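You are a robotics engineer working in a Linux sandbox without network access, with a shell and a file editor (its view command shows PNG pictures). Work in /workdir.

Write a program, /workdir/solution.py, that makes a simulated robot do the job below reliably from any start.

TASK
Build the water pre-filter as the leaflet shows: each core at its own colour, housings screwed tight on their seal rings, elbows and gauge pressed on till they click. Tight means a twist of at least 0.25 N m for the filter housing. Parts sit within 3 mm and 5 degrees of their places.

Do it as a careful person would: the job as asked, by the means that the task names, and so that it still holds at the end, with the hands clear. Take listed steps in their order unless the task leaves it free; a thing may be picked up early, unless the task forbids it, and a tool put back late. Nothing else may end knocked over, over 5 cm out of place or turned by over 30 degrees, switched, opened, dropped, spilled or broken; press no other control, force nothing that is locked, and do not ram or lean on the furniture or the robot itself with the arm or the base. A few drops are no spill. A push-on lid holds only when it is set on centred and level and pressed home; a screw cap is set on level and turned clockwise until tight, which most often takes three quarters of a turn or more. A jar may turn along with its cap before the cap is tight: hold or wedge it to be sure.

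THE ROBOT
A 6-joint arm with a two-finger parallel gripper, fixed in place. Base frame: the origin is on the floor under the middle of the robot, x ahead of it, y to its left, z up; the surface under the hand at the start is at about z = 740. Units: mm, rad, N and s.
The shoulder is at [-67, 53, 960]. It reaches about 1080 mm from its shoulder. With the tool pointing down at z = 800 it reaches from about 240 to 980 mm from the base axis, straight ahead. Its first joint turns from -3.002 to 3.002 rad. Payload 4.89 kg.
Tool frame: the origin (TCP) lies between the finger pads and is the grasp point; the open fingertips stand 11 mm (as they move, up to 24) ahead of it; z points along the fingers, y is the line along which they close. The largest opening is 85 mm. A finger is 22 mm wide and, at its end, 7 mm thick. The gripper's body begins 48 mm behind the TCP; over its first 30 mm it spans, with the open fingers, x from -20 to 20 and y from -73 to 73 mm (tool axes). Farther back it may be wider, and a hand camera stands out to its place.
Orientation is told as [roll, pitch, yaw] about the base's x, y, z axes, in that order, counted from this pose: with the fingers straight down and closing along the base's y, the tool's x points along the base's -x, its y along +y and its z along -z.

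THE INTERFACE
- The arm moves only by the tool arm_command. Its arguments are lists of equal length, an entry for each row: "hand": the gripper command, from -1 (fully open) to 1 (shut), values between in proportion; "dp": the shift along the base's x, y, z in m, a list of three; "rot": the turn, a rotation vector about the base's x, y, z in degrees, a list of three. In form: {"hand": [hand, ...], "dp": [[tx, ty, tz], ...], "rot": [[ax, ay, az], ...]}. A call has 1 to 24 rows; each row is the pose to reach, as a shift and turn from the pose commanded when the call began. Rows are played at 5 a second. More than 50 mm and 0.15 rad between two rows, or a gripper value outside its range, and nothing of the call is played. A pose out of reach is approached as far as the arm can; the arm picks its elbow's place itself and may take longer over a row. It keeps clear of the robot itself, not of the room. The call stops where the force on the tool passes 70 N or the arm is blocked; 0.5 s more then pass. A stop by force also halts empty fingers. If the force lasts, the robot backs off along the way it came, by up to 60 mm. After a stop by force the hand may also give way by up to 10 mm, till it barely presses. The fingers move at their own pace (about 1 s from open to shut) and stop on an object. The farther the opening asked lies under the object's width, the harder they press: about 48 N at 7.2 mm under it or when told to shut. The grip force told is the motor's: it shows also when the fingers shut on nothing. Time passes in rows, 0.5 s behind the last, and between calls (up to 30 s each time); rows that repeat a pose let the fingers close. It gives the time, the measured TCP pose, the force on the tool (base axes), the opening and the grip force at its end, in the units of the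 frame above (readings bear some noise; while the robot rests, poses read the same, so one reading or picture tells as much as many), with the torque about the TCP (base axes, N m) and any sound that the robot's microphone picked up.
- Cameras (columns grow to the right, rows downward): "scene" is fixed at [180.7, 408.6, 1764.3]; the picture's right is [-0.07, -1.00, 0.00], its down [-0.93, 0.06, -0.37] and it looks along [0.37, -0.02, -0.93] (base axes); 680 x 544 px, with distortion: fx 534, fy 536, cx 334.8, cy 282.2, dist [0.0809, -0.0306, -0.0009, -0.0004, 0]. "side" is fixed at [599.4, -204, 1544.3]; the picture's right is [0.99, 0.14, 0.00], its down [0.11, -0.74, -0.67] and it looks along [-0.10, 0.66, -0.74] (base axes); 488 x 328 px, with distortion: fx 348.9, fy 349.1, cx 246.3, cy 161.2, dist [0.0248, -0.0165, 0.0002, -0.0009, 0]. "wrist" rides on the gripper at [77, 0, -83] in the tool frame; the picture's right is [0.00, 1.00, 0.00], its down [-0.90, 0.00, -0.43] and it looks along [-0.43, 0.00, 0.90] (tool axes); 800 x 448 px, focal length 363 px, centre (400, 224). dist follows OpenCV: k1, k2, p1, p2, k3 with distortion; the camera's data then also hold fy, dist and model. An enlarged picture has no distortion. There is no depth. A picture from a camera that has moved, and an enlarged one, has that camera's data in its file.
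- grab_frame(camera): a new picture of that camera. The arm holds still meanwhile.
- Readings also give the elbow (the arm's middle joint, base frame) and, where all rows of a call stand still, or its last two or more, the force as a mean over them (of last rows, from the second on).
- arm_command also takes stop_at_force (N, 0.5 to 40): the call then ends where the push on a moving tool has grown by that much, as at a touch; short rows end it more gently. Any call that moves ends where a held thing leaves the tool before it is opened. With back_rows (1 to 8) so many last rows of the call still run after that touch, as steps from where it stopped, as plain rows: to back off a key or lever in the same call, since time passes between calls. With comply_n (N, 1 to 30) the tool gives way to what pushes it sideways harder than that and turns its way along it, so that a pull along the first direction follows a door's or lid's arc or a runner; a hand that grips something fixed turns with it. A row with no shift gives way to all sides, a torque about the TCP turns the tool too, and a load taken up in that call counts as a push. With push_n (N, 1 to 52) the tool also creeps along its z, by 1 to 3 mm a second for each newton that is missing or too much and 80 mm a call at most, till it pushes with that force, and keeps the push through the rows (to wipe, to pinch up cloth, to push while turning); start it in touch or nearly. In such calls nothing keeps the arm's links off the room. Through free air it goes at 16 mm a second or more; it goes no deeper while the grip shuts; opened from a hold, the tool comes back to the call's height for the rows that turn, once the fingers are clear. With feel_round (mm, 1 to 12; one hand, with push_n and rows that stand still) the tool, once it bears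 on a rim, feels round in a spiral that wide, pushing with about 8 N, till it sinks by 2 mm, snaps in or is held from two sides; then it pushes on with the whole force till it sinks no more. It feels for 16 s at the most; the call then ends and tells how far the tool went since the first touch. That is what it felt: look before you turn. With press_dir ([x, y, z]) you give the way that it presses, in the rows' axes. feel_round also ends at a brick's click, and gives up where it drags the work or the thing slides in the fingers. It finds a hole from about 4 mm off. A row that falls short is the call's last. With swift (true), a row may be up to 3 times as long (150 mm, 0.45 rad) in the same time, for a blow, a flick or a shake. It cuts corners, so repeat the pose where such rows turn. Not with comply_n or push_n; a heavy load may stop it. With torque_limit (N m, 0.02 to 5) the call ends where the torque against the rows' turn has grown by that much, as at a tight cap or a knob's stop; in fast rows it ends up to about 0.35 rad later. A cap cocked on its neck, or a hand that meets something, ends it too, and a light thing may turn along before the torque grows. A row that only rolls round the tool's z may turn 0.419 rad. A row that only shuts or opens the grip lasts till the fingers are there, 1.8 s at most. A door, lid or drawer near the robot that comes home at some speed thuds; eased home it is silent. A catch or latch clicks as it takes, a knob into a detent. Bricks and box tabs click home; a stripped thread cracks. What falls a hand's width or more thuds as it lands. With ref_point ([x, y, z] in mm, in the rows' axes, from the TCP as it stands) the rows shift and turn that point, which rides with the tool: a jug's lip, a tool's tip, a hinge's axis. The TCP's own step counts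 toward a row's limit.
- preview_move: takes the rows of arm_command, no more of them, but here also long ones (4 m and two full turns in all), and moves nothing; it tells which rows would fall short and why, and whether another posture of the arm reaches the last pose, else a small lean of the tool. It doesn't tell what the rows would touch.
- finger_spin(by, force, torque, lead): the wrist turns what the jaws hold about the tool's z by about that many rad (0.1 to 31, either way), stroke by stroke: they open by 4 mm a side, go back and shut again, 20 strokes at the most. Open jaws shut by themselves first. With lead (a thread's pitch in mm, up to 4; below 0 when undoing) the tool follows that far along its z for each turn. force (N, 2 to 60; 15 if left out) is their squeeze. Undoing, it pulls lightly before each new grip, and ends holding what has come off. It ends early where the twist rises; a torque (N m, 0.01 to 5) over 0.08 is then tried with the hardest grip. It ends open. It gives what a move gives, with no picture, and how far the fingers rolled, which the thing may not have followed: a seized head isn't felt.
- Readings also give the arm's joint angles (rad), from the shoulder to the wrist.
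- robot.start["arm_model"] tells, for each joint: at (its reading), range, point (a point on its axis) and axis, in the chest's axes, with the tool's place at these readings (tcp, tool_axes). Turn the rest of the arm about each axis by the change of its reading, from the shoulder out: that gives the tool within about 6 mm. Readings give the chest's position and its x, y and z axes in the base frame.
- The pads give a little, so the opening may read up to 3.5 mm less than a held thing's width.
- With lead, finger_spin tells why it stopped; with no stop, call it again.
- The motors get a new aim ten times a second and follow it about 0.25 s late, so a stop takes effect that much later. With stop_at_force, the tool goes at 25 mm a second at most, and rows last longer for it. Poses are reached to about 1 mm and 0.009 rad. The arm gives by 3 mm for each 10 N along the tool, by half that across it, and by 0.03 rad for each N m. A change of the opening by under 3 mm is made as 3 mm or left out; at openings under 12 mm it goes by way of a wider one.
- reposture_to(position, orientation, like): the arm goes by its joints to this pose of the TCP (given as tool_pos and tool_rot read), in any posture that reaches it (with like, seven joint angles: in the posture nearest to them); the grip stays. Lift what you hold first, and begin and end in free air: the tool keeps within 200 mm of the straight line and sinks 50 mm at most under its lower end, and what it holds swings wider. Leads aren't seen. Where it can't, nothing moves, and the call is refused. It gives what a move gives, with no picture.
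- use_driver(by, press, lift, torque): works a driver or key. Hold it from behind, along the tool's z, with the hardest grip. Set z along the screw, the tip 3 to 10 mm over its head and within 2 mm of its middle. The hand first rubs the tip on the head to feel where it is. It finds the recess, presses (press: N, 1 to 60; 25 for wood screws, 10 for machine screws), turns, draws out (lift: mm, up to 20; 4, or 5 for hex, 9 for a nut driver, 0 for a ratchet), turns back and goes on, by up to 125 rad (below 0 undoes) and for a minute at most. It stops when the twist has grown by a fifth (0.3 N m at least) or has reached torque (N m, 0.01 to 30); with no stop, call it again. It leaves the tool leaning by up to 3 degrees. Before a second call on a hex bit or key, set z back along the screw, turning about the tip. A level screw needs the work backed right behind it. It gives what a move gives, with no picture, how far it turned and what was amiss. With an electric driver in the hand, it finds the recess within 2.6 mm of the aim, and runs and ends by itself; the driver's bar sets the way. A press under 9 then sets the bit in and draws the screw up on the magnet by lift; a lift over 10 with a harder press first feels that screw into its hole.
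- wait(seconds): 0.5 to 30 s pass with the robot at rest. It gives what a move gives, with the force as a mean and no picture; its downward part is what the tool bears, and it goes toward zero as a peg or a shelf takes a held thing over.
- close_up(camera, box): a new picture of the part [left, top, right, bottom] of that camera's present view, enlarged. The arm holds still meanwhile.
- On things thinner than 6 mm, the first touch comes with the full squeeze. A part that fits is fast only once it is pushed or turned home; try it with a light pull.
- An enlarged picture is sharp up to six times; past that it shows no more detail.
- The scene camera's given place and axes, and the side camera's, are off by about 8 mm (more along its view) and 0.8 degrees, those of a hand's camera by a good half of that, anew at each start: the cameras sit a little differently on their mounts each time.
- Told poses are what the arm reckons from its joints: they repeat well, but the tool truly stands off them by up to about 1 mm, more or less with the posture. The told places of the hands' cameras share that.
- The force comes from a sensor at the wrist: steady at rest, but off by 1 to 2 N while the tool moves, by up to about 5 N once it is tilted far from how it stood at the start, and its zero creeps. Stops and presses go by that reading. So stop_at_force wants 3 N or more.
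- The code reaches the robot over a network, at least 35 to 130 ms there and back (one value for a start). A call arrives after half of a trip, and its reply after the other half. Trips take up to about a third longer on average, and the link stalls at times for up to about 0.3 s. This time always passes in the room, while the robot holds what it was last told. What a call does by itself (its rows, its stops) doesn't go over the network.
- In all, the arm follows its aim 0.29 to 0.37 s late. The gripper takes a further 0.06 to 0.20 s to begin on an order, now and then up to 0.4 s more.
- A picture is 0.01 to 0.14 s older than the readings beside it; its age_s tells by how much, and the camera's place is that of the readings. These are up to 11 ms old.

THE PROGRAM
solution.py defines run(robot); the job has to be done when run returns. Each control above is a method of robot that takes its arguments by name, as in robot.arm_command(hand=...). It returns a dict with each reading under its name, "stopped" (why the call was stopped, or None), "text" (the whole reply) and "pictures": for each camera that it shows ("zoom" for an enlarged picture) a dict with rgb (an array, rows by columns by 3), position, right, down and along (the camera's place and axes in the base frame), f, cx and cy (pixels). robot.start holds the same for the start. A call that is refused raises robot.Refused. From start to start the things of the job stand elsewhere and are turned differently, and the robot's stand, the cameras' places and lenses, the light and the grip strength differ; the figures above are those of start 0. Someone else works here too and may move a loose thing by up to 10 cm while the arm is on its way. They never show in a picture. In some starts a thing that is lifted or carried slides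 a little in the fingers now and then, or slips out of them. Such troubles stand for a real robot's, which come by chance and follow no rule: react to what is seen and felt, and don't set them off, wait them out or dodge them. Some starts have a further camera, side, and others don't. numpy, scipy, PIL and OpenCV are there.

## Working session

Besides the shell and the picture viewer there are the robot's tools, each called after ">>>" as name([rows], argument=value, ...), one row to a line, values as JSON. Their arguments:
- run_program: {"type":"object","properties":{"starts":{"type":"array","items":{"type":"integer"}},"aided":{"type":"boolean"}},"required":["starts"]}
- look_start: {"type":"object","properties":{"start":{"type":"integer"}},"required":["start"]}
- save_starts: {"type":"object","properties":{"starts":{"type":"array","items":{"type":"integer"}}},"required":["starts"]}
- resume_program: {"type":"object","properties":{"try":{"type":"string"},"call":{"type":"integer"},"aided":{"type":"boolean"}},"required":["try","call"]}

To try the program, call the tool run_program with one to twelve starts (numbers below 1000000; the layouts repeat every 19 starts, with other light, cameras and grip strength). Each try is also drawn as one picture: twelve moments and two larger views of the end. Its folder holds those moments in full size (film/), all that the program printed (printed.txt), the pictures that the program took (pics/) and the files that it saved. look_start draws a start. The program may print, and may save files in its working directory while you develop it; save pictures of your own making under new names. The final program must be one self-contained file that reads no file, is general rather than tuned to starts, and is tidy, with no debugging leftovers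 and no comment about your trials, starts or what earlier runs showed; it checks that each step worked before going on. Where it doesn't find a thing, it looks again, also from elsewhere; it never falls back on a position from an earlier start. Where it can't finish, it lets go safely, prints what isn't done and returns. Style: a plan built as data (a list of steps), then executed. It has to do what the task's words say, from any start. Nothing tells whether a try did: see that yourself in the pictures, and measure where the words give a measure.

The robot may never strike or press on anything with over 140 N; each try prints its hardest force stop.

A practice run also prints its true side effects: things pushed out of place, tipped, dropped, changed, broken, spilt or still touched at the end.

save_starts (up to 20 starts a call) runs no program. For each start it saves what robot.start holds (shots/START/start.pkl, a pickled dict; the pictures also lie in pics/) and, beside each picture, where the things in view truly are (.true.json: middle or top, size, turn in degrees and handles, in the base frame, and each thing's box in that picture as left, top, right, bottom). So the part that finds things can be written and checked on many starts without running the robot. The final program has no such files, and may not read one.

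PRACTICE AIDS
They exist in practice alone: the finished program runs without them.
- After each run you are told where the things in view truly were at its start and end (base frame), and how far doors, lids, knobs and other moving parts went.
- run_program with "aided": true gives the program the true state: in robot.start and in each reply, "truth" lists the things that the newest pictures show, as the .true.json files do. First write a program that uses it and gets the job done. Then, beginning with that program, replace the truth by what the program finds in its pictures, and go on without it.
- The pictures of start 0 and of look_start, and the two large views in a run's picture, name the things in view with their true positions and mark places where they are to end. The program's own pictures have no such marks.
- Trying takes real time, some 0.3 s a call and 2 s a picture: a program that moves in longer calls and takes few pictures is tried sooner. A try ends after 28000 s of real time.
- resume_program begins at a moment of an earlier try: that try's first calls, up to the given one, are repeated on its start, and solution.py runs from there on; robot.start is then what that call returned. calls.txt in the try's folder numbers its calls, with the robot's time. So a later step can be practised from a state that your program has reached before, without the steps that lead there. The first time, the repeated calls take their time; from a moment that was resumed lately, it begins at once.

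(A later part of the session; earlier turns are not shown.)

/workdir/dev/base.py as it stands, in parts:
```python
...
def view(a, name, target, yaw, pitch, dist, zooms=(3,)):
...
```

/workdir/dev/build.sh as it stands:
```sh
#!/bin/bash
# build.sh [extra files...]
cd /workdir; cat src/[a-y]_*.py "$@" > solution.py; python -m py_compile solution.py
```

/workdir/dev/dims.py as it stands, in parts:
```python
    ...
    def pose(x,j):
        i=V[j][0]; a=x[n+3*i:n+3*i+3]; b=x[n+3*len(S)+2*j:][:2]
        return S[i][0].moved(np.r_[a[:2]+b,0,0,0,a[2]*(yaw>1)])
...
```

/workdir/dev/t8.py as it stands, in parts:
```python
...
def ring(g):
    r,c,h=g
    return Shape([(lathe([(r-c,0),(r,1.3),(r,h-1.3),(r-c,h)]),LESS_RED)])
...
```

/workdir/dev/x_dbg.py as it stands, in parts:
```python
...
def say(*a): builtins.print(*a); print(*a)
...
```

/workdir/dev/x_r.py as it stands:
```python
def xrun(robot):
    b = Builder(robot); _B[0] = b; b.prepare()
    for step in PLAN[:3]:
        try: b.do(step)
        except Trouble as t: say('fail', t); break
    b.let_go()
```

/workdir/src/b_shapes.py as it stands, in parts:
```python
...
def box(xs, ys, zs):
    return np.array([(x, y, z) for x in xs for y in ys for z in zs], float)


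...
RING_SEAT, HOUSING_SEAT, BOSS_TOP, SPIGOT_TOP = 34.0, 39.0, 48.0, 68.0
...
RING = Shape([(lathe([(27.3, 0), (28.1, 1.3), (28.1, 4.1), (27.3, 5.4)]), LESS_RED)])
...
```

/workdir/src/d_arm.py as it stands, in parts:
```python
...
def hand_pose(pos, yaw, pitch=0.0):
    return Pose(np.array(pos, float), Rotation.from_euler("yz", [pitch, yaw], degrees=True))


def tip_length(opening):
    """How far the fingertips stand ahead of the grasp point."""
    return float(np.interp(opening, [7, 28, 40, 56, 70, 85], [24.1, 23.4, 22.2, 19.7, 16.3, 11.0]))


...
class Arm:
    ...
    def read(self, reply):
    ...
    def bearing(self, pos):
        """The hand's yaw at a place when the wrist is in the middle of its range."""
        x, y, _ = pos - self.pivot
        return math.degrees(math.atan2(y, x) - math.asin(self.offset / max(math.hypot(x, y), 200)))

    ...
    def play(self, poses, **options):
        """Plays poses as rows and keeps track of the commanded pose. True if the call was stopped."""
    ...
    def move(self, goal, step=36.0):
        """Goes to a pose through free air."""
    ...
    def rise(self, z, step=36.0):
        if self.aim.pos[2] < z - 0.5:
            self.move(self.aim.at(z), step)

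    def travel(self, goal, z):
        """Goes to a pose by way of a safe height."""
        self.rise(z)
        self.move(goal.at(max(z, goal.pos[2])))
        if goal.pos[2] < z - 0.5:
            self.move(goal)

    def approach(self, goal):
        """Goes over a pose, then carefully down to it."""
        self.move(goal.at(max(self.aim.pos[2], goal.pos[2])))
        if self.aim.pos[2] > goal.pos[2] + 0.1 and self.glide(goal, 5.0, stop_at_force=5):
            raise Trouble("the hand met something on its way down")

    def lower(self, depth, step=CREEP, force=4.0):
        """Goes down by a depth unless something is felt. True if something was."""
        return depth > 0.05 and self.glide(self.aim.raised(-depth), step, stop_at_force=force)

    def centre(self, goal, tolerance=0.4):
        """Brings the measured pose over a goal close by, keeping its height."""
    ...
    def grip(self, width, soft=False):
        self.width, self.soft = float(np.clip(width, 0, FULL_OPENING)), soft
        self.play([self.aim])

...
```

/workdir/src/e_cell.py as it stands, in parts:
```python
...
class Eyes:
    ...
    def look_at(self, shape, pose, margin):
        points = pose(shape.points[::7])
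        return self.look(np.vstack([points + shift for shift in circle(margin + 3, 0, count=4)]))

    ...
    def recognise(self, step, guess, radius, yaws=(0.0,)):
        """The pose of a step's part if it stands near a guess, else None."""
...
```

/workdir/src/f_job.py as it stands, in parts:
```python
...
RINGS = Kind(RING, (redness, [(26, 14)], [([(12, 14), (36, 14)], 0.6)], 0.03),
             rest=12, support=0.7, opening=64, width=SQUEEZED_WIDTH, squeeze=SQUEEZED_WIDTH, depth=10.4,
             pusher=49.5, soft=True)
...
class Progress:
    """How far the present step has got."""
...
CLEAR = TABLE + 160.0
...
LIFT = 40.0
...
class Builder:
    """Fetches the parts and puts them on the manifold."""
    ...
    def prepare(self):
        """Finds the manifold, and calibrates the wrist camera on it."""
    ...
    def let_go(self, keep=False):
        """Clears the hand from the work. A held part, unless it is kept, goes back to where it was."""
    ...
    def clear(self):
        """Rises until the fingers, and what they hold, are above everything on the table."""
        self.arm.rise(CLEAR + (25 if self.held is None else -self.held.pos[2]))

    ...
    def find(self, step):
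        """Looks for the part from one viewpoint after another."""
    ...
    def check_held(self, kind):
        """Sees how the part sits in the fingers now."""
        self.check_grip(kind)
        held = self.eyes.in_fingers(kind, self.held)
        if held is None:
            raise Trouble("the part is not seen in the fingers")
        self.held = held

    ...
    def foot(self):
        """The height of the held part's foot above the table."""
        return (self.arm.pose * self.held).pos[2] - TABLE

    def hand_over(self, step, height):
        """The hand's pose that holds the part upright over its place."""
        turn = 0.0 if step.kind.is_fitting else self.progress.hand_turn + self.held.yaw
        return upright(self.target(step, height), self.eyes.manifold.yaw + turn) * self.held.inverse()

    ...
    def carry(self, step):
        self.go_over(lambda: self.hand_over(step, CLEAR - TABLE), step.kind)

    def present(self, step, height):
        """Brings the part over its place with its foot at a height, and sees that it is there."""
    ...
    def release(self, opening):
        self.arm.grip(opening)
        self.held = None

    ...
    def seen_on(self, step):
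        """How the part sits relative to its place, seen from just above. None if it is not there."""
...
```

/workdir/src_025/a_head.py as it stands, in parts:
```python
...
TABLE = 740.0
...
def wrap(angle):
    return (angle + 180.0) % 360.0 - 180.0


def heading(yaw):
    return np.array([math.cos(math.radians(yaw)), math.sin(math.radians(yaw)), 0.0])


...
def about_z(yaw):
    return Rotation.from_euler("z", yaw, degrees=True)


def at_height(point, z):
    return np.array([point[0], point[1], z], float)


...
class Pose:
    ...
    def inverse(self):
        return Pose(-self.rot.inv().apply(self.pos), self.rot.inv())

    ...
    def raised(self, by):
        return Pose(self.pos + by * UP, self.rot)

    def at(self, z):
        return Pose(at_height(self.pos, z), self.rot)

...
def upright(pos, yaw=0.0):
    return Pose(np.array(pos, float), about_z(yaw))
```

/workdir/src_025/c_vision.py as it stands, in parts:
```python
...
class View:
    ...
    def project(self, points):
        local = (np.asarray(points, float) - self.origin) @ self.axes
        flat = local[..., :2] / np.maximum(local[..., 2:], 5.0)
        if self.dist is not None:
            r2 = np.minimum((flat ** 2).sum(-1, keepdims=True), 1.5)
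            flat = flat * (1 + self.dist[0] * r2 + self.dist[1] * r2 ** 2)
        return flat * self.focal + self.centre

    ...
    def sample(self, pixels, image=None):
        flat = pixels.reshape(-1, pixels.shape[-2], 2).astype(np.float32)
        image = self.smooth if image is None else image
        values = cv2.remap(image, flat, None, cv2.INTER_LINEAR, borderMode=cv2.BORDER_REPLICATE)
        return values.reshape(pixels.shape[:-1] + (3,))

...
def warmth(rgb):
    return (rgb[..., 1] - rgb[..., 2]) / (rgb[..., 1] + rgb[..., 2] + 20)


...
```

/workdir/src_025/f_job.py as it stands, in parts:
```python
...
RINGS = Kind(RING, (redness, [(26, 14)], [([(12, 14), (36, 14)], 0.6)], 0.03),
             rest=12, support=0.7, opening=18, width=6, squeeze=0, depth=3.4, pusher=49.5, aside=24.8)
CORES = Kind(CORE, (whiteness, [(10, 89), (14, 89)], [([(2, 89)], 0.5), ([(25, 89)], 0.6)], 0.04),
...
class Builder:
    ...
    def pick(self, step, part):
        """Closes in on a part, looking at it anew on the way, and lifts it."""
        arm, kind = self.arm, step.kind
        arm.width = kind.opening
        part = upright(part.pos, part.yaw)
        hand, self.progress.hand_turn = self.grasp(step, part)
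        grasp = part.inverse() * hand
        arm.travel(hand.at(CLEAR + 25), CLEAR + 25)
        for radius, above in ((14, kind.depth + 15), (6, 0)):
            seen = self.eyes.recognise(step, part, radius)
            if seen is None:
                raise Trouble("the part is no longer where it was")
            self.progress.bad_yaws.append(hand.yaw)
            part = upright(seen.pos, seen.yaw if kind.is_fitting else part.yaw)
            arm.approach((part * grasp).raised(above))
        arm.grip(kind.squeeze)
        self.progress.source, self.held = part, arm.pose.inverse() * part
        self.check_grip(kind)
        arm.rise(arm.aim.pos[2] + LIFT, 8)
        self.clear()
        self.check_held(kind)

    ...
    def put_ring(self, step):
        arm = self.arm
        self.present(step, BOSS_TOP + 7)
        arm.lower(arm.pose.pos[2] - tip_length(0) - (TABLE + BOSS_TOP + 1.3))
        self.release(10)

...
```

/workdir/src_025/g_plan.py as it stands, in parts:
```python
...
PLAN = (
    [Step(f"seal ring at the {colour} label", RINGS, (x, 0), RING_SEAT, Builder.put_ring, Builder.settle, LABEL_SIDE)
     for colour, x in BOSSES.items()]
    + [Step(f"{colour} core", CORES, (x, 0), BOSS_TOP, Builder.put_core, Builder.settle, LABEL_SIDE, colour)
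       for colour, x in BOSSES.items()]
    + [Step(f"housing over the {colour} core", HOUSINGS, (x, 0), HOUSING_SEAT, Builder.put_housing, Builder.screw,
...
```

View /workdir/v/a.png

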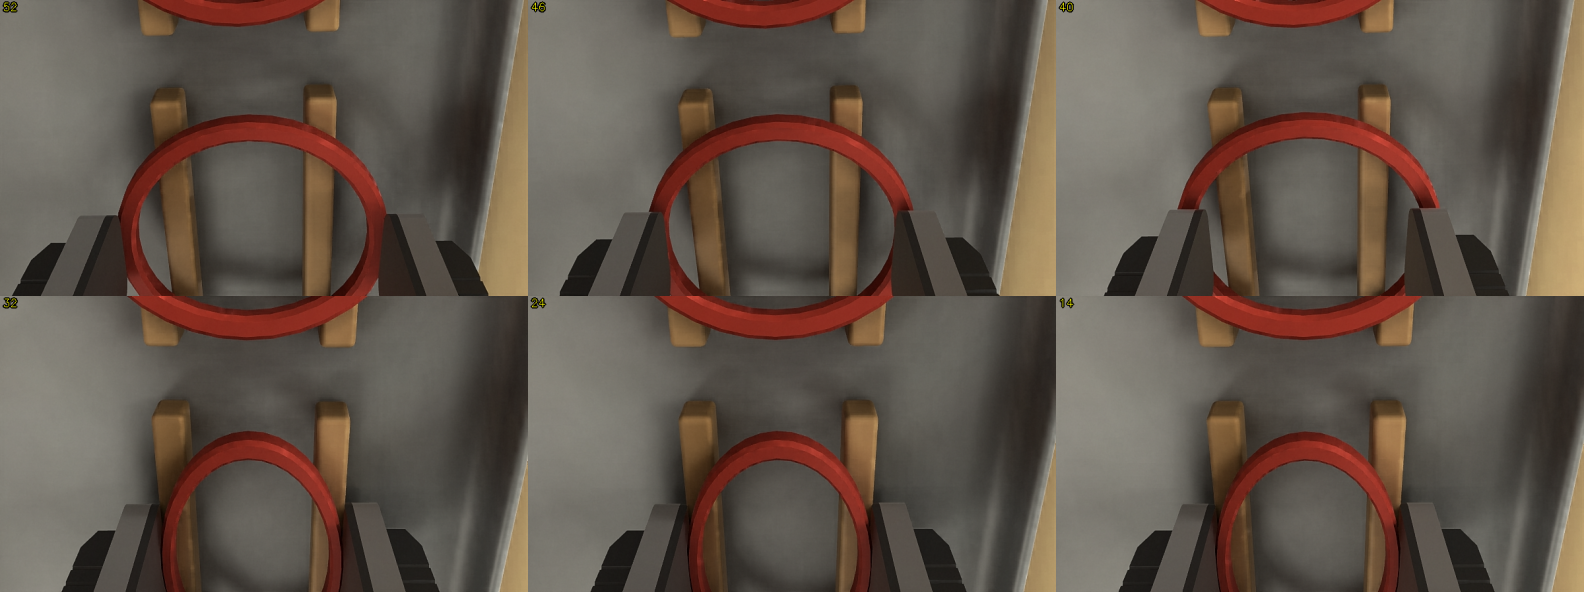

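```bash
cd /workdir && rm -rf src_026 && mv src src_026 && cp -r src_025 src && for s in 39 49 51 50; do echo "### $s"; awk '/== white core/{exit} {print}' runs/024_start$s/log.txt | grep -v "calibrate\|MANIFOLD" | cut -c1-150 | head -42; done
```

```text
### 39
== seal ring at the white label t 27.5 call 9
   f006_RING recognise sup 1.00 [178.47 773.96 752.65] d [0.22 0.11 0.65] yaw 0.6 tilt 0.1
   f007_RING recognise sup 1.00 [177.73 773.54 752.25] d [ 0.26  0.58 -0.41] yaw 0.4 tilt 0.1
   f008_RING recognise sup 1.00 [177.85 773.3  751.65] d [ 0.12  0.19 -0.59] yaw 1.4 tilt 0.1
   f009_RING in_fingers sup 0.99 [ -0.08 -25.98 -25.47] d [ 0.59 -0.99  0.02] yaw -69.9 tilt 0.8
  held [ -0.08 -25.98 -25.47] [ -0.3   -0.69 -69.92] op 6.1 58.5
   f010_RING in_fingers sup 0.97 [  0.05 -26.03 -25.61] d [ 0.12 -0.05 -0.13] yaw -69.0 tilt 0.9
  held [  0.05 -26.03 -25.61] [ -0.4   -0.81 -69.01] op 6.1 57.2
   f012_RING in_fingers sup 0.99 [ -0.06 -26.06 -25.56] d [-0.11 -0.03  0.05] yaw -68.2 tilt 1.1
  held [ -0.06 -26.06 -25.56] [ -0.64  -0.92 -68.16] op 6.1 58.3
  release foot 47.45 F [0.3 0.3 0.8]
   f015_RING seen_on sup 1.00 [460.27 526.4  773.84] d [ 0.76 -0.49 -0.16] yaw 15.1 tilt 1.1
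  on (array([ 0.61, -0.66, -0.16]), 1.1, 0.5) click False
Done: seal ring at the white label
== seal ring at the orange label t 80.7 call 40
   f016_RING recognise sup 1.00 [225.48 715.79 752.6 ] d [-0.15 -0.18  0.6 ] yaw 0.4 tilt 0.0
   f017_RING recognise sup 1.00 [224.95 715.19 752.14] d [ 0.47  0.4  -0.46] yaw 1.1 tilt 0.1
   f018_RING recognise sup 1.00 [224.98 714.73 751.78] d [ 0.03  0.41 -0.36] yaw 1.1 tilt 0.0
  # 55 stopped in row 7: the held thing left the tool; the commanded pose is  heard None [200.7, 719.0, 924.0] F [0.2, 0.6, 0.9] op 0.0
!! TROUBLE ('the part is not in the fingers',) call 56
  release foot 159.78 F [0.14 0.71 0.74]
   f020_RING recognise sup 1.00 [271.99 657.3  752.65] d [ 0.1  -0.25  0.65] yaw 0.2 tilt 0.0
   f021_RING recognise sup 1.00 [271.95 657.01 752.23] d [-0.04 -0.29 -0.42] yaw 0.6 tilt 0.1
   f022_RING recognise sup 1.00 [271.73 656.34 751.64] d [ 0.21  0.19 -0.59] yaw 1.2 tilt 0.1
   f023_RING in_fingers sup 0.96 [ -1.04 -26.07 -26.11] d [-1.78 -1.65 -0.3 ] yaw -60.8 tilt 1.2
  held [ -1.04 -26.07 -26.11] [ -0.22  -1.13 -60.8 ] op 6.1 58.3
   f024_RING in_fingers sup 1.00 [ -1.07 -26.02 -26.01] d [-0.02  0.05  0.1 ] yaw -60.7 tilt 1.2
  held [ -1.07 -26.02 -26.01] [ -0.29  -1.17 -60.69] op 6.1 58.5
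   f026_RING in_fingers sup 0.98 [ -1.27 -25.98 -25.76] d [-0.2   0.04  0.25] yaw -60.1 tilt 1.1
  held [ -1.27 -25.98 -25.76] [ -0.5   -0.99 -60.08] op 6.1 58.2
  release foot 47.21 F [-0.6  0.   0.9]
   f029_RING seen_on sup 1.00 [539.18 546.92 773.69] d [ 0.27 -0.51 -0.31] yaw 15.0 tilt 1.2
  on (array([ 0.14, -0.56, -0.31]), 1.2, 0.3) click False
Done: seal ring at the orange label
== seal ring at the black label t 170.4 call 92
   f030_RING recognise sup 0.59 [203.62 714.45 750.56] d [-0.67  0.77 -1.44] yaw -4.6 tilt 0.1
   f031_RING recognise sup 0.41 [204.72 713.46 752.86] d [ 0.27 -0.43  0.86] yaw 3.3 tilt 0.1
   f032_RING recognise sup 0.94 [203.31 714.52 750.71] d [ 0.17 -0.17 -1.29] yaw 1.0 tilt 0.4
   f033_RING recognise sup 0.69 [203.56 713.91 749.78] d [ 0.25  1.4  -0.93] yaw 1.5 tilt 0.2
!! TROUBLE ('the part is no longer where it was',) call 108
   f034_RING recognise sup 0.58 [203.7  714.19 750.38] d [-1.04  1.95 -1.62] yaw -3.3 tilt 0.1
   f035_RING recognise sup 0.37 [204.42 713.5  752.43] d [-0.    0.35  0.43] yaw 0.5 tilt 0.1
### 49
== seal ring at the white label t 27.6 call 9
   f006_RING recognise sup 1.00 [189.31 833.49 753.39] d [ 0.25 -0.67  1.39] yaw 0.3 tilt 0.3
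   f007_RING recognise sup 1.00 [189.33 832.69 752.55] d [ 0.02  0.2  -0.84] yaw 0.2 tilt 0.1
   f008_RING recognise sup 1.00 [189.24 831.5  751.71] d [ 0.33  0.52 -0.84] yaw 0.7 tilt 0.1
   f009_RING in_fingers sup 0.98 [ -1.9  -25.19 -26.25] d [-1.97 -0.25  0.72] yaw -71.7 tilt 1.3
  held [ -1.9  -25.19 -26.25] [ -0.82  -1.03 -71.68] op 6.1 56.4
   f010_RING in_fingers sup 0.96 [ -1.91 -25.12 -26.17] d [-0.01  0.06  0.08] yaw -71.7 tilt 1.3
  held [ -1.91 -25.12 -26.17] [ -0.78  -1.06 -71.67] op 6.1 56.6
   f012_RING in_fingers sup 0.96 [ -2.1  -25.14 -26.04] d [-0.19 -0.02  0.12] yaw -71.7 tilt 1.7
  held [ -2.1  -25.14 -26.04] [ -1.28  -1.1  -71.72] op 6.1 56.5
  # 34 stopped in row 2: the held thing left the tool; the commanded pose is  heard None [404.8, 502.1, 822.3] F [-0.2, -0.2, 0.0] op 0.0
  # 37 stopped in row 20: the force on the tool changed by as much as was ask heard None [404.1, 501.9, 816.7] F [-0.2, 0.5, 1.4] op 0.0
  release foot 50.01 F [-0.2  0.5  1.4]
   f015_RING seen_on sup 0.52 [429.76 506.12 774.94] d [ 2.08 -3.14  0.94] yaw 20.5 tilt 2.6
   f016_RING seen_on sup 0.21 [426.68 508.89 785.43] d [-1.01 -0.37  5.43] yaw 20.2 tilt 1.3
   f017_RING seen_on sup 0.23 [426.71 508.19 786.25] d [-0.98 -1.08  0.25] yaw 20.3 tilt 1.4
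  on None click False
!! TROUBLE ('the part does not sit home',) call 41
   f020_RING seen_on sup 0.28 [428.36 507.   770.3 ] d [ 1.19 -2.51 -3.7 ] yaw 19.3 tilt 0.4
   f021_RING seen_on sup 0.32 [426.86 509.15 788.98] d [-0.31 -0.37  8.98] yaw 21.0 tilt 3.1
   f022_RING seen_on sup 0.35 [427.24 507.91 791.96] d [ 0.07 -1.61  5.96] yaw 21.1 tilt 3.7
  on None click False
   f023_RING recognise sup 1.00 [236.55 775.28 753.95] d [ 0.17 -1.15  1.95] yaw 0.6 tilt 0.5
   f024_RING recognise sup 1.00 [236.62 774.91 752.57] d [ 0.07  0.63 -1.39] yaw 0.6 tilt 0.2
   f025_RING recognise sup 1.00 [236.46 773.67 751.95] d [ 0.27  0.04 -0.62] yaw 0.6 tilt 0.2
   f026_RING in_fingers sup 1.00 [ -2.33 -24.66 -26.19] d [-3.39 -0.87 -0.11] yaw -52.6 tilt 0.5
  held [ -2.33 -24.66 -26.19] [  0.15  -0.45 -52.62] op 6.1 56.8
  # 66 stopped in row 8: the held thing left the tool; the commanded pose is  heard thud [323.4, 624.1, 926.2] F [0.2, 0.5, 0.0] op 0.0
!! TROUBLE ('the part is not in the fingers',) call 67
  release foot 159.85 F [0.33 0.06 0.19]
   f027_RING recognise sup 0.91 [284.78 716.43 754.48] d [ 0.43 -1.78  2.48] yaw -1.2 tilt 0.3
   f028_RING recognise sup 0.92 [284.02 716.67 752.19] d [ 0.24  1.24 -2.29] yaw 0.8 tilt 0.1
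   f029_RING recognise sup 0.96 [284.59 715.65 751.76] d [ 0.14  0.27 -0.44] yaw -1.4 tilt 0.1
  # 85 stopped in row 1: the force on the tool passed its limit at 70 N (the  heard None [259.1, 714.8, 780.3] F [-0.4, -1.3, 4.6] op 0.0
!! TROUBLE ('the part is not in the fingers',) call 85
  release foot 11.91 F [0.35 0.07 0.92]
   f030_RING recognise sup 0.93 [284.83 719.29 752.53] d [-0.55  0.14  0.53] yaw -0.6 tilt 0.3
   f031_RING recognise sup 0.94 [286.22 718.21 752.23] d [ 0.39 -0.07 -0.3 ] yaw 0.3 tilt 0.1
   f032_RING recognise sup 0.95 [287.23 717.37 751.79] d [ 0.15  0.44 -0.44] yaw -0.4 tilt 0.1
!! TROUBLE ('the part is not in the fingers',) call 107
  release foot 11.79 F [-0.18 -0.33  1.22]
   f033_RING recognise sup 0.52 [287.43 737.99 751.46] d [ 0.37  0.26 -0.54] yaw 3.7 tilt 0.0
### 51
== seal ring at the white label t 27.8 call 9
   f006_RING recognise sup 1.00 [120.83 850.82 752.72] d [-0.11  0.06  0.72] yaw -0.2 tilt 0.1
   f007_RING recognise sup 1.00 [119.94 851.08 752.49] d [ 0.11  0.25 -0.23] yaw -0.9 tilt 0.1
   f008_RING recognise sup 1.00 [119.38 850.77 752.3 ] d [-0.14  0.12 -0.2 ] yaw 0.5 tilt 0.1
   f009_RING in_fingers sup 0.96 [ -0.47 -24.82 -26.21] d [-0.85  0.22  0.2 ] yaw -76.2 tilt 1.3
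  held [ -0.47 -24.82 -26.21] [ -0.86  -1.03 -76.22] op 6.1 51.0
   f010_RING in_fingers sup 0.96 [ -0.49 -24.82 -26.17] d [-0.03  0.01  0.03] yaw -75.6 tilt 1.5
  held [ -0.49 -24.82 -26.17] [ -1.01  -1.16 -75.61] op 6.1 51.1
  # 30 stopped in row 1: the held thing left the tool; the commanded pose is  heard None [423.4, 711.3, 922.7] F [0.3, 0.4, 0.2] op 0.0
!! TROUBLE ('the hand met something on its way down',) call 30
  release foot 155.84 F [0.3 0.4 0.2]
   f012_RING recognise sup 1.00 [165.81 790.93 752.94] d [-0.08 -0.28  0.94] yaw -0.1 tilt 0.2
   f013_RING recognise sup 1.00 [164.92 791.04 752.66] d [ 0.11  0.11 -0.29] yaw -0.2 tilt 0.1
   f014_RING recognise sup 1.00 [164.63 791.32 752.3 ] d [ 0.13  0.29 -0.35] yaw 0.1 tilt 0.1
!! TROUBLE ('the part is not in the fingers',) call 47
  # 49 stopped in row 4: the held thing left the tool; the commanded pose is  heard None [144.0, 804.5, 780.8] F [-0.1, 0.8, 0.2] op 0.0
  release foot 12.4 F [-0.17  1.02  0.54]
   f015_RING recognise sup 0.91 [507.45 752.99 750.08] d [-0.98  2.32 -1.92] yaw 0.5 tilt 0.8
   f016_RING recognise sup 0.00 [502.45 765.99 750.08] d [0. 0. 0.] yaw 0.5 tilt 0.0
!! TROUBLE ('the part is no longer where it was',) call 60
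   f017_RING recognise sup 1.00 [165.78 789.39 752.59] d [ 0.71 -0.32  0.59] yaw 0.9 tilt 0.3
   f018_RING recognise sup 1.00 [164.56 790.86 752.78] d [-0.22 -0.53  0.18] yaw 1.8 tilt 0.1
   f019_RING recognise sup 1.00 [164.23 790.48 752.27] d [ 0.1   0.47 -0.51] yaw 1.6 tilt 0.1
  # 78 stopped in row 8: the held thing left the tool; the commanded pose is  heard None [139.8, 785.2, 926.0] F [-0.1, 0.6, -0.6] op 0.0
!! TROUBLE ('the part is not in the fingers',) call 79
  release foot 159.97 F [-0.28  0.49 -0.58]
   f020_RING recognise sup 1.00 [152.63 789.05 753.48] d [-0.86 -0.19  1.48] yaw 0.6 tilt 0.1
   f021_RING recognise sup 1.00 [152.68 788.59 752.73] d [ 0.06  0.54 -0.75] yaw -0.1 tilt 0.1
   f022_RING recognise sup 1.00 [152.04 787.98 752.32] d [-0.22  0.25 -0.4 ] yaw -0.0 tilt 0.1
  # 99 stopped in row 5: the held thing left the tool; the commanded pose is  heard None [134.0, 770.5, 902.3] F [-0.3, 0.4, -0.3] op 0.0
!! TROUBLE ('the part is not in the fingers',) call 100
  release foot 159.62 F [-0.09  0.04  0.28]
   f024_RING recognise sup 0.63 [147.31 784.27 752.3 ] d [-0.89 -0.06  0.3 ] yaw 2.5 tilt 0.1
   f025_RING recognise sup 0.94 [498.88 764.71 749.47] d [ 2.08 -0.31 -2.53] yaw -0.4 tilt 0.2
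   f026_RING recognise sup 0.56 [502.97 765.79 747.69] d [ 1.09  0.08 -1.78] yaw -1.3 tilt 0.1
!! TROUBLE ('the part is no longer where it was',) call 114
Stopped, as the part is no longer where it was. Not done: seal ring at the white label, seal ring at the orange label, seal ring at the black label, w
### 50
== seal ring at the white label t 27.5 call 9
   f006_RING recognise sup 1.00 [224.33 750.37 752.3 ] d [-0.09 -0.14  0.3 ] yaw 0.1 tilt 0.1
   f007_RING recognise sup 1.00 [224.32 750.27 752.21] d [-0.01 -0.1  -0.09] yaw 0.0 tilt 0.1
   f008_RING recognise sup 0.99 [224.23 750.06 751.57] d [ 0.34  0.22 -0.64] yaw 1.7 tilt 0.1
   f009_RING in_fingers sup 0.98 [ -0.14 -25.59 -26.38] d [ 0.57 -0.71  0.57] yaw -52.6 tilt 0.7
  held [ -0.14 -25.59 -26.38] [ -0.53  -0.37 -52.57] op 5.9 55.1
   f010_RING in_fingers sup 0.97 [  0.3  -25.81 -26.94] d [ 0.44 -0.23 -0.56] yaw -52.0 tilt 1.0
  held [  0.3  -25.81 -26.94] [ -0.59  -0.8  -51.96] op 5.9 55.5
   f012_RING in_fingers sup 0.94 [  0.07 -25.74 -26.65] d [-0.24  0.08  0.29] yaw -51.0 tilt 1.1
  held [  0.07 -25.74 -26.65] [ -0.71  -0.78 -50.96] op 5.9 55.2
  release foot 46.29 F [-0.5 -0.1  0.9]
   f015_RING seen_on sup 1.00 [409.26 476.29 773.67] d [ 0.81 -0.09 -0.33] yaw 47.8 tilt 1.1
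  on (array([ 0.48, -0.66, -0.33]), 1.1, 0.3) click False
Done: seal ring at the white label
== seal ring at the orange label t 79.5 call 39
   f016_RING recognise sup 1.00 [276.24 696.16 752.19] d [ 0.25 -0.16  0.19] yaw 0.1 tilt 0.1
   f017_RING recognise sup 0.98 [276.46 696.3  752.05] d [ 0.22  0.14 -0.14] yaw -0.6 tilt 0.0
   f018_RING recognise sup 1.00 [276.34 695.74 751.75] d [ 0.31  0.3  -0.3 ] yaw 0.9 tilt 0.0
   f019_RING in_fingers sup 0.95 [ -0.45 -25.54 -25.98] d [-0.14 -1.34  0.22] yaw -91.5 tilt 0.6
  held [ -0.45 -25.54 -25.98] [ -0.28  -0.54 -91.46] op 5.9 54.9
   f020_RING in_fingers sup 0.98 [  0.04 -25.82 -26.7 ] d [ 0.5  -0.28 -0.72] yaw -90.5 tilt 1.1
  held [  0.04 -25.82 -26.7 ] [  0.01  -1.13 -90.47] op 5.9 54.8
   f022_RING in_fingers sup 0.93 [ -0.33 -25.66 -26.27] d [-0.37  0.16  0.43] yaw -90.1 tilt 0.9
  held [ -0.33 -25.66 -26.27] [ -0.15  -0.92 -90.09] op 5.9 54.7
  release foot 46.62 F [0.6 0.2 1.6]
   f025_RING seen_on sup 1.00 [464.51 537.02 773.77] d [ 0.42  0.26 -0.23] yaw 47.8 tilt 1.1
  on (array([ 0.47, -0.13, -0.23]), 1.1, 0.4) click False
Done: seal ring at the orange label
== seal ring at the black label t 128.7 call 70
   f026_RING recognise sup 0.99 [172.56 804.15 752.69] d [-0.18 -0.37  0.69] yaw 0.7 tilt 0.2
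   f027_RING recognise sup 1.00 [172.27 804.29 752.18] d [-0.29  0.14 -0.5 ] yaw 0.2 tilt 0.1
   f028_RING recognise sup 1.00 [172.26 803.95 751.8 ] d [-0.01  0.09 -0.39] yaw 2.0 tilt 0.1
   f029_RING in_fingers sup 0.97 [ -0.31 -25.89 -26.23] d [ 0.49 -1.    0.03] yaw -72.8 tilt 0.5
  held [ -0.31 -25.89 -26.23] [  0.12  -0.46 -72.84] op 5.9 55.5
   f030_RING in_fingers sup 0.98 [ -0.13 -25.98 -26.38] d [ 0.18 -0.09 -0.15] yaw -72.9 tilt 0.8
  held [ -0.13 -25.98 -26.38] [  0.13  -0.76 -72.92] op 5.9 55.0
   f032_RING in_fingers sup 1.00 [ -0.28 -25.99 -26.27] d [-0.16 -0.01  0.1 ] yaw -73.9 tilt 1.0
  held [ -0.28 -25.99 -26.27] [ -0.03  -0.97 -73.87] op 5.9 55.7
  release foot 46.32 F [ 0.1 -0.4  0.4]
   f035_RING seen_on sup 1.00 [520.51 596.91 773.67] d [ 0.78 -0.27 -0.33] yaw 47.8 tilt 1.1
  on (array([ 0.33, -0.76, -0.33]), 1.1, 0.3) click False
Done: seal ring at the black label
```

```bash
cd /workdir && cat > dev/sub.py <<'EOF'
def sub(path, old, new):
    path = '/workdir/src/' + path
    s = open(path).read()
    assert s.count(old) == 1, (path, old, s.count(old))
    open(path, 'w').write(s.replace(old, new))
EOF
python - <<'EOF'
exec(open('/workdir/dev/sub.py').read())
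sub('f_job.py', 'squeeze=0, depth=3.4, pusher=49.5, aside=24.8)', 'squeeze=0, depth=5.4, pusher=49.5, aside=24.8)')
sub('f_job.py', '''        for radius, above in ((14, kind.depth + 15), (6, 0)):''', '''        for radius, above in ((14, kind.depth + 15), (6, 3 if kind is RINGS else 0)):''')
sub('f_job.py', '''        arm.grip(kind.squeeze)
        self.progress.source''', '''        if kind is RINGS and arm.lower(4.5):
            arm.play([arm.aim.raised(0.4)] * 2)
        arm.grip(kind.squeeze)
        self.progress.source''')
sub('f_job.py', '''        arm.lower(arm.pose.pos[2] - tip_length(0) - (TABLE + BOSS_TOP + 1.3))
''', '''        arm.lower(arm.pose.pos[2] - tip_length(0) - (TABLE + BOSS_TOP - 1))
''')
EOF
dev/build.sh dev/x_dbg.py dev/x_r.py
```

```text
(no output)
```

>>> run_program(starts=[39,49,51])

```text
start 39: the program ran to its end; ended at 643 s after 309 calls; force stops 0; side effects: none; picture: runs/028_start39/film.png
truly, at the start (base frame, mm): filter manifold middle [542.0, 538.0, 774.0], turned 15.0 degrees; seal ring middle [178.0, 775.0, 754.0], turned -51.0 degrees; white filter core middle [272.0, 850.0, 786.0], turned -51.0 degrees; seal ring middle [225.0, 717.0, 754.0], turned -51.0 degrees; orange filter core middle [319.0, 792.0, 786.0], turned -51.0 degrees; seal ring middle [272.0, 658.0, 754.0], turned -51.0 degrees; black filter core middle [366.0, 733.0, 786.0], turned -51.0 degrees; filter housing middle [714.0, 382.0, 794.0], turned -45.0 degrees; filter housing middle [820.0, 382.0, 794.0], turned -45.0 degrees; filter housing middle [820.0, 276.0, 794.0], turned -45.0 degrees; elbow fitting middle [717.0, 258.0, 761.0], turned -45.0 degrees; elbow fitting middle [760.0, 215.0, 761.0], turned -45.0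 degrees; pressure gauge middle [666.0, 313.0, 762.0], turned -45.0 degrees
truly, at the end (base frame, mm): filter manifold middle [542.0, 538.0, 774.0], turned 15.0 degrees; seal ring middle [408.0, 509.0, 770.0], turned -160.0 degrees; white filter core middle [277.0, 849.0, 786.0], turned -51.0 degrees; seal ring middle [460.0, 528.0, 776.0], turned 0.0 degrees; orange filter core middle [324.0, 791.0, 786.0], turned -51.0 degrees; seal ring middle [539.0, 549.0, 776.0], turned -45.0 degrees; black filter core middle [372.0, 733.0, 786.0], turned -51.0 degrees; filter housing middle [714.0, 382.0, 794.0], turned -45.0 degrees; filter housing middle [820.0, 382.0, 794.0], turned -45.0 degrees; filter housing middle [820.0, 276.0, 794.0], turned -45.0 degrees; elbow fitting middle [717.0, 258.0, 761.0], turned -45.0 degrees; elbow fitting middle [760.0, 215.0, 761.0], turned -45.0 degrees; pressure gauge middle [666.0, 313.0, 762.0], turned -45.0 degrees; filter housing tray middle [785.0, 346.0, 748.0], turned -45.0 degrees
fail the part was not found

start 49: the program ran to its end; ended at 199 s after 111 calls; force stops 2, the hardest at 93 N; side effects: none; picture: runs/028_start49/film.png
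truly, at the start (base frame, mm): filter manifold middle [509.0, 528.0, 774.0], turned 21.0 degrees; seal ring middle [190.0, 833.0, 754.0], turned -51.0 degrees; white filter core middle [283.0, 909.0, 786.0], turned -51.0 degrees; seal ring middle [238.0, 775.0, 754.0], turned -51.0 degrees; orange filter core middle [331.0, 851.0, 786.0], turned -51.0 degrees; seal ring middle [285.0, 717.0, 754.0], turned -51.0 degrees; black filter core middle [378.0, 793.0, 786.0], turned -51.0 degrees; filter housing middle [714.0, 453.0, 794.0], turned -45.0 degrees; filter housing middle [820.0, 453.0, 794.0], turned -45.0 degrees; filter housing middle [820.0, 346.0, 794.0], turned -45.0 degrees; elbow fitting middle [717.0, 329.0, 761.0], turned -45.0 degrees; elbow fitting middle [760.0, 286.0, 761.0], turned -45.0 degrees; pressure gauge middle [666.0, 383.0, 762.0], turned -45.0 degrees; filter core tray middle [315.0, 838.0, 748.0], turned -51.0 degrees
truly, at the end (base frame, mm): filter manifold middle [509.0, 528.0, 774.0], turned 21.0 degrees; seal ring middle [429.0, 509.0, 776.0], turned -12.0 degrees; white filter core middle [285.0, 908.0, 786.0], turned -50.0 degrees; seal ring middle [505.0, 538.0, 776.0], turned 5.0 degrees; orange filter core middle [333.0, 851.0, 786.0], turned -50.0 degrees; seal ring middle [582.0, 567.0, 776.0], turned -25.0 degrees; black filter core middle [381.0, 794.0, 786.0], turned -50.0 degrees; filter housing middle [714.0, 453.0, 794.0], turned -45.0 degrees; filter housing middle [820.0, 453.0, 794.0], turned -45.0 degrees; filter housing middle [820.0, 346.0, 794.0], turned -45.0 degrees; elbow fitting middle [717.0, 329.0, 761.0], turned -45.0 degrees; elbow fitting middle [760.0, 286.0, 761.0], turned -45.0 degrees;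 pressure gauge middle [666.0, 383.0, 762.0], turned -45.0 degrees; filter housing tray middle [785.0, 417.0, 748.0], turned -45.0 degrees; pre-filter leaflet middle [749.0, 820.0, 873.0], turned -45.0 degrees; filter core tray middle [318.0, 838.0, 748.0], turned -50.0 degrees

start 51: the program ran to its end; ended at 219 s after 116 calls; force stops 1, the hardest at 70 N; side effects: none; picture: runs/028_start51/film.png
truly, at the start (base frame, mm): filter manifold middle [505.0, 644.0, 774.0], turned -34.0 degrees; seal ring middle [119.0, 852.0, 754.0], turned -53.0 degrees; white filter core middle [215.0, 924.0, 786.0], turned -53.0 degrees; seal ring middle [165.0, 792.0, 754.0], turned -53.0 degrees; orange filter core middle [260.0, 865.0, 786.0], turned -53.0 degrees; seal ring middle [210.0, 732.0, 754.0], turned -53.0 degrees; black filter core middle [305.0, 805.0, 786.0], turned -53.0 degrees; filter housing middle [643.0, 453.0, 794.0], turned -45.0 degrees; filter housing middle [750.0, 453.0, 794.0], turned -45.0 degrees; filter housing middle [750.0, 346.0, 794.0], turned -45.0 degrees; elbow fitting middle [647.0, 329.0, 761.0], turned -45.0 degrees; elbow fitting middle [689.0, 286.0, 761.0], turned -45.0 degrees; pressure gauge middle [595.0, 383.0, 762.0], turned -45.0 degrees; filter housing tray middle [714.0, 417.0, 748.0], turned -45.0 degrees
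truly, at the end (base frame, mm): filter manifold middle [505.0, 644.0, 774.0], turned -34.0 degrees; seal ring middle [444.0, 699.0, 776.0], turned -78.0 degrees; white filter core middle [214.0, 925.0, 786.0], turned -53.0 degrees; seal ring middle [510.0, 653.0, 776.0], turned -88.0 degrees; orange filter core middle [260.0, 865.0, 786.0], turned -53.0 degrees; seal ring middle [578.0, 607.0, 776.0], turned -78.0 degrees; black filter core middle [304.0, 805.0, 786.0], turned -53.0 degrees; filter housing middle [643.0, 453.0, 794.0], turned -45.0 degrees; filter housing middle [750.0, 453.0, 794.0], turned -45.0 degrees; filter housing middle [750.0, 346.0, 794.0], turned -45.0 degrees; elbow fitting middle [647.0, 329.0, 761.0], turned -45.0 degrees; elbow fitting middle [689.0, 286.0, 761.0], turned -45.0 degrees; pressure gauge middle [595.0, 383.0, 762.0], turned -45.0 degrees; pre-filter leaflet middle [679.0, 820.0, 873.0], turned -45.0 degrees; filter housing tray middle [714.0, 417.0, 748.0], turned -45.0 degrees; filter core tray middle [244.0, 853.0, 748.0], turned -53.0 degrees
```

```bash
cd /workdir && for s in 39 49 51; do echo "### $s"; grep -v "^   f\|^Done" runs/028_start$s/log.txt | sed 's/the force on the tool changed by as much as was as.* heard/touch/' | cut -c1-130 | head -42; done
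```

```text
### 39
== seal ring at the white label t 28.3 call 9
  held [ -0.03 -26.1  -24.45] [ -0.04  -0.55 -71.5 ] op 6.1 58.6
  # 27 stopped in row 13: the held thing left the tool; the commanded pose is heard thud [410.6, 541.5, 925.2] F [0.2, -0.3, 0.1] 
!! TROUBLE ('the part is not in the fingers',) call 28
  release foot 159.97 F [0.1  0.26 0.45]
  held [ -0.88 -25.42 -25.24] [  2.55  -3.32 -50.4 ] op 5.8 57.4
  held [ -0.48 -25.58 -25.89] [  2.71  -4.03 -49.74] op 5.8 58.1
  held [ -0.73 -25.5  -25.57] [  2.63  -3.76 -49.87] op 5.8 58.1
  release foot 46.78 F [-1.4 -0.3  5.5]
  on (array([-0.48, -0.73,  8.9 ]), 6.5, -0.5) click False
  # 69 stopped in row 12: touch None [458.3, 526.5, 803.1] F [-0.3, 0.3, 2.3] op 49.9
  on (array([ 0.06, -0.06,  3.01]), 6.6, 0.5) click False
!! TROUBLE ('the part does not sit home',) call 72
  on (array([0.19, 0.02, 3.49]), 6.2, -0.1) click False
  on (array([ 0.15, -0.06,  3.48]), 6.2, 0.0) click False
  # 85 stopped in row 16: touch None [459.3, 527.3, 805.3] F [-1.3, 0.0, 1.2] op 49.9
  on (array([0.13, 0.07, 2.94]), 6.5, 0.5) click False
!! TROUBLE ('the part does not sit home',) call 88
  on (array([0.16, 0.04, 3.42]), 6.0, 0.3) click False
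  on (array([0.15, 0.06, 3.39]), 6.1, 0.3) click False
  # 101 stopped in row 22: touch None [459.9, 528.0, 804.7] F [0.2, 1.0, 2.0] op 49.9
  on (array([-0.34, -0.27,  2.79]), 6.3, 0.8) click False
!! TROUBLE ('the part does not sit home',) call 104
  on (array([-0.3 , -0.31,  3.46]), 5.9, 0.3) click False
  on (array([-0.14, -0.34,  3.48]), 5.9, 0.5) click False
  # 117 stopped in row 24: touch None [459.9, 528.0, 804.7] F [-0.7, -0.4, 1.6] op 49.9
  on (array([-0.02, -0.17,  3.  ]), 6.4, 0.8) click False
!! TROUBLE ('the part does not sit home',) call 120
  on (array([-0.01, -0.12,  3.45]), 6.0, 0.6) click False
  on (array([ 0.02, -0.13,  3.44]), 5.9, 0.6) click False
  # 133 stopped in row 23: touch None [459.5, 527.8, 804.6] F [-0.3, 0.4, 2.0] op 49.9
  on (array([ 0.58, -0.39, -0.29]), 1.3, 0.3) click False
== seal ring at the orange label t 258.1 call 137
  # 162 stopped in row 12: touch None [255.2, 655.2, 775.9] F [-0.1, -0.7, 2.1] op 17.9
  held [ -1.62 -26.02 -24.32] [  0.02  -0.75 -89.66] op 6.1 58.1
  held [ -1.29 -26.22 -24.91] [  0.16  -1.53 -88.72] op 6.1 58.1
  held [ -1.52 -26.16 -24.65] [ -0.01  -1.27 -88.35] op 6.1 58.1
  release foot 46.96 F [0.2 0.7 2.3]
  on (array([ 0.55, -0.61, -0.26]), 1.1, 0.4) click False
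== seal ring at the black label t 346.9 call 183
!! TROUBLE ('the part was not found',) call 204
!! TROUBLE ('the part was not found',) call 226
### 49
== seal ring at the white label t 27.9 call 9
  held [ -1.98 -24.95 -24.  ] [  0.33  -0.73 -72.3 ] op 6.1 57.5
  held [ -1.83 -25.   -24.21] [  0.56  -0.93 -72.63] op 6.1 57.0
  held [ -2.12 -24.92 -23.85] [  0.09  -0.8  -72.19] op 6.1 57.1
  release foot 48.12 F [ 0.1 -0.4  3.5]
  # 39 stopped in row 1: the force on the tool passed its limit at 93 N (the  heard None [402.4, 502.1, 812.0] F [-2.2, -2.3, 3.7]
  on (array([ 0.55, -1.09,  0.19]), 1.4, 0.2) click False
== seal ring at the orange label t 86.6 call 43
  held [ -2.69 -24.38 -24.02] [ -0.03  -0.48 -67.71] op 5.5 56.5
  held [ -2.47 -24.41 -24.31] [  0.28  -0.8  -68.31] op 5.5 56.6
  held [ -2.71 -24.37 -24.05] [ -0.13  -0.73 -68.83] op 5.5 56.3
  # 70 stopped in row 22: touch None [481.7, 531.7, 811.9] F [-0.5, -0.4, 1.8] op 5.5
  release foot 47.62 F [-0.5 -0.4  1.8]
  on (array([ 0.47, -0.89,  0.39]), 1.3, 0.2) click False
== seal ring at the black label t 141.3 call 75
  # 88 stopped in row 12: touch None [265.0, 720.6, 775.9] F [0.3, 0.7, 1.1] op 18.1
  held [ -2.53 -24.58 -23.84] [  0.21  -0.54 -77.01] op 6.1 57.7
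  held [ -2.46 -24.37 -24.18] [  0.41  -0.82 -77.87] op 5.5 57.0
  held [ -2.71 -24.34 -23.9 ] [ -0.03  -0.75 -78.53] op 5.5 57.1
  release foot 47.76 F [ 0.2 -0.2  1.6]
  # 106 stopped in row 1: the force on the tool passed its limit at 70 N (the  heard None [557.9, 561.3, 812.2] F [0.1, 0.1, 0.9] 
  on (array([-0.09, -1.14,  0.32]), 1.4, 0.2) click False
### 51
== seal ring at the white label t 27.9 call 9
  held [ -0.39 -24.65 -24.05] [ -0.14  -0.37 -76.23] op 5.8 51.0
  held [ -0.3  -24.7  -24.12] [ -0.12  -0.54 -75.74] op 5.8 50.9
  held [ -0.48 -24.64 -23.92] [ -0.35  -0.5  -75.11] op 5.8 51.0
  release foot 48.16 F [-0.9 -0.4  3.4]
  # 36 stopped in row 1: the force on the tool passed its limit at 70 N (the  heard None [422.3, 711.1, 812.3] F [0.5, 0.4, 2.6] o
  on (array([0.02, 0.35, 0.5 ]), 1.0, 0.4) click False
== seal ring at the orange label t 84.2 call 40
  held [ -0.44 -25.19 -23.91] [  1.89  -1.59 -87.64] op 6.1 51.1
  held [ -0.14 -25.63 -24.68] [  1.67  -2.57 -87.9 ] op 6.1 51.8
  held [ -0.14 -25.73 -24.92] [  1.48  -3.11 -87.87] op 6.1 51.3
  # 70 stopped in row 1: touch None [492.3, 666.3, 815.1] F [0.6, -1.1, 2.4] op 6.1
  release foot 48.96 F [ 0.6 -1.1  2.4]
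  on (array([-0.81, -0.48,  0.5 ]), 1.2, 0.1) click False
== seal ring at the black label t 146.6 call 77
  held [ -0.32 -24.8  -24.04] [  0.28  -0.63 -82.91] op 6.1 51.5
  held [ -0.1  -24.97 -24.45] [  0.43  -0.93 -82.68] op 6.1 51.4
  held [ -0.3  -24.88 -24.19] [  0.26  -0.9  -82.52] op 6.1 51.8
  # 108 stopped in row 23: touch None [557.2, 619.1, 815.9] F [-0.6, 0.0, 1.1] op 6.1
  release foot 51.26 F [-0.6  0.   1.1]
  on (array([-0.86, -0.63,  0.42]), 1.2, -0.0) click False
```

```bash
cd /workdir && cat > dev/x_d.py <<'EOF'
def slat_direction(view, ring):
    lines = box(range(-30, 31, 2), (-17, -15, -13, 13, 15, 17), [0])
    return max(np.arange(0, 180, 1.), key=lambda yaw: warmth(view.sample(view.project(ring.pos + about_z(yaw).apply(lines)))).mean())
def xrun(robot):
    b = Builder(robot); _B[0] = b; arm = b.arm; b.prepare()
    for step, (depth, sq) in zip(PLAN[:3], VARIANTS):
      try:
        b.progress = Progress(); b.progress.hand_turn = 90
        part = b.find(step)
        yaw = slat_direction(b.eyes.look_at(RING, part, 15), part) + 90
        yaw = min((yaw, yaw + 180), key=lambda y: abs(wrap(y - arm.bearing(part.pos))))
        arm.width = 18
        hand = lambda above: hand_pose(at_height(part.pos + 24.8 * heading(yaw + 90), part.pos[2] + tip_length(0) + above), yaw)
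        arm.travel(hand(0).at(CLEAR + 25), CLEAR + 25)
        for above in (20, 3):
            part = b.eyes.recognise(step, upright(part.pos), 10); arm.approach(hand(above))
        arm.centre(hand(3), .2)
        t = arm.lower(3 + depth)
        if t: arm.play([arm.aim.raised(1)] * 2)
        say('variant', depth, sq, 'touched', t, 'tips', round(arm.pose.pos[2] - tip_length(0) - 740, 1))
        arm.grip(sq); b.progress.source = upright(part.pos); b.held = arm.pose.inverse() * upright(part.pos)
        arm.rise(arm.aim.pos[2] + LIFT, 8); b.clear()
        here = arm.aim
        for i in range(5):
            b.check_held(RINGS); r = (b.held.lean).as_rotvec(degrees=True)
            say('  ', b.held.pos.round(1), r[:2].round(1), arm.opening, arm.squeeze)
            if i < 4: arm.move(b.hand_over(step, 160)); arm.move(here)
        b.carry(step); b.present(step, BOSS_TOP + 9)
        arm.lower(arm.pose.pos[2] - tip_length(0) - (TABLE + BOSS_TOP + 1.3)); f = b.foot(); b.release(10)
        p = b.seen_on(step); say('  drop from', round(f, 1), p and (p.pos.round(1), round(p.tilt, 1)))
        b.clear()
      except Trouble as t: say('fail', t); b.held = None; b.let_go()
VARIANTS = [(4, 0), (4, 3.5), (0.5, 3.5)]
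EOF
dev/build.sh dev/x_dbg.py dev/x_d.py
```

```text
(no output)
```

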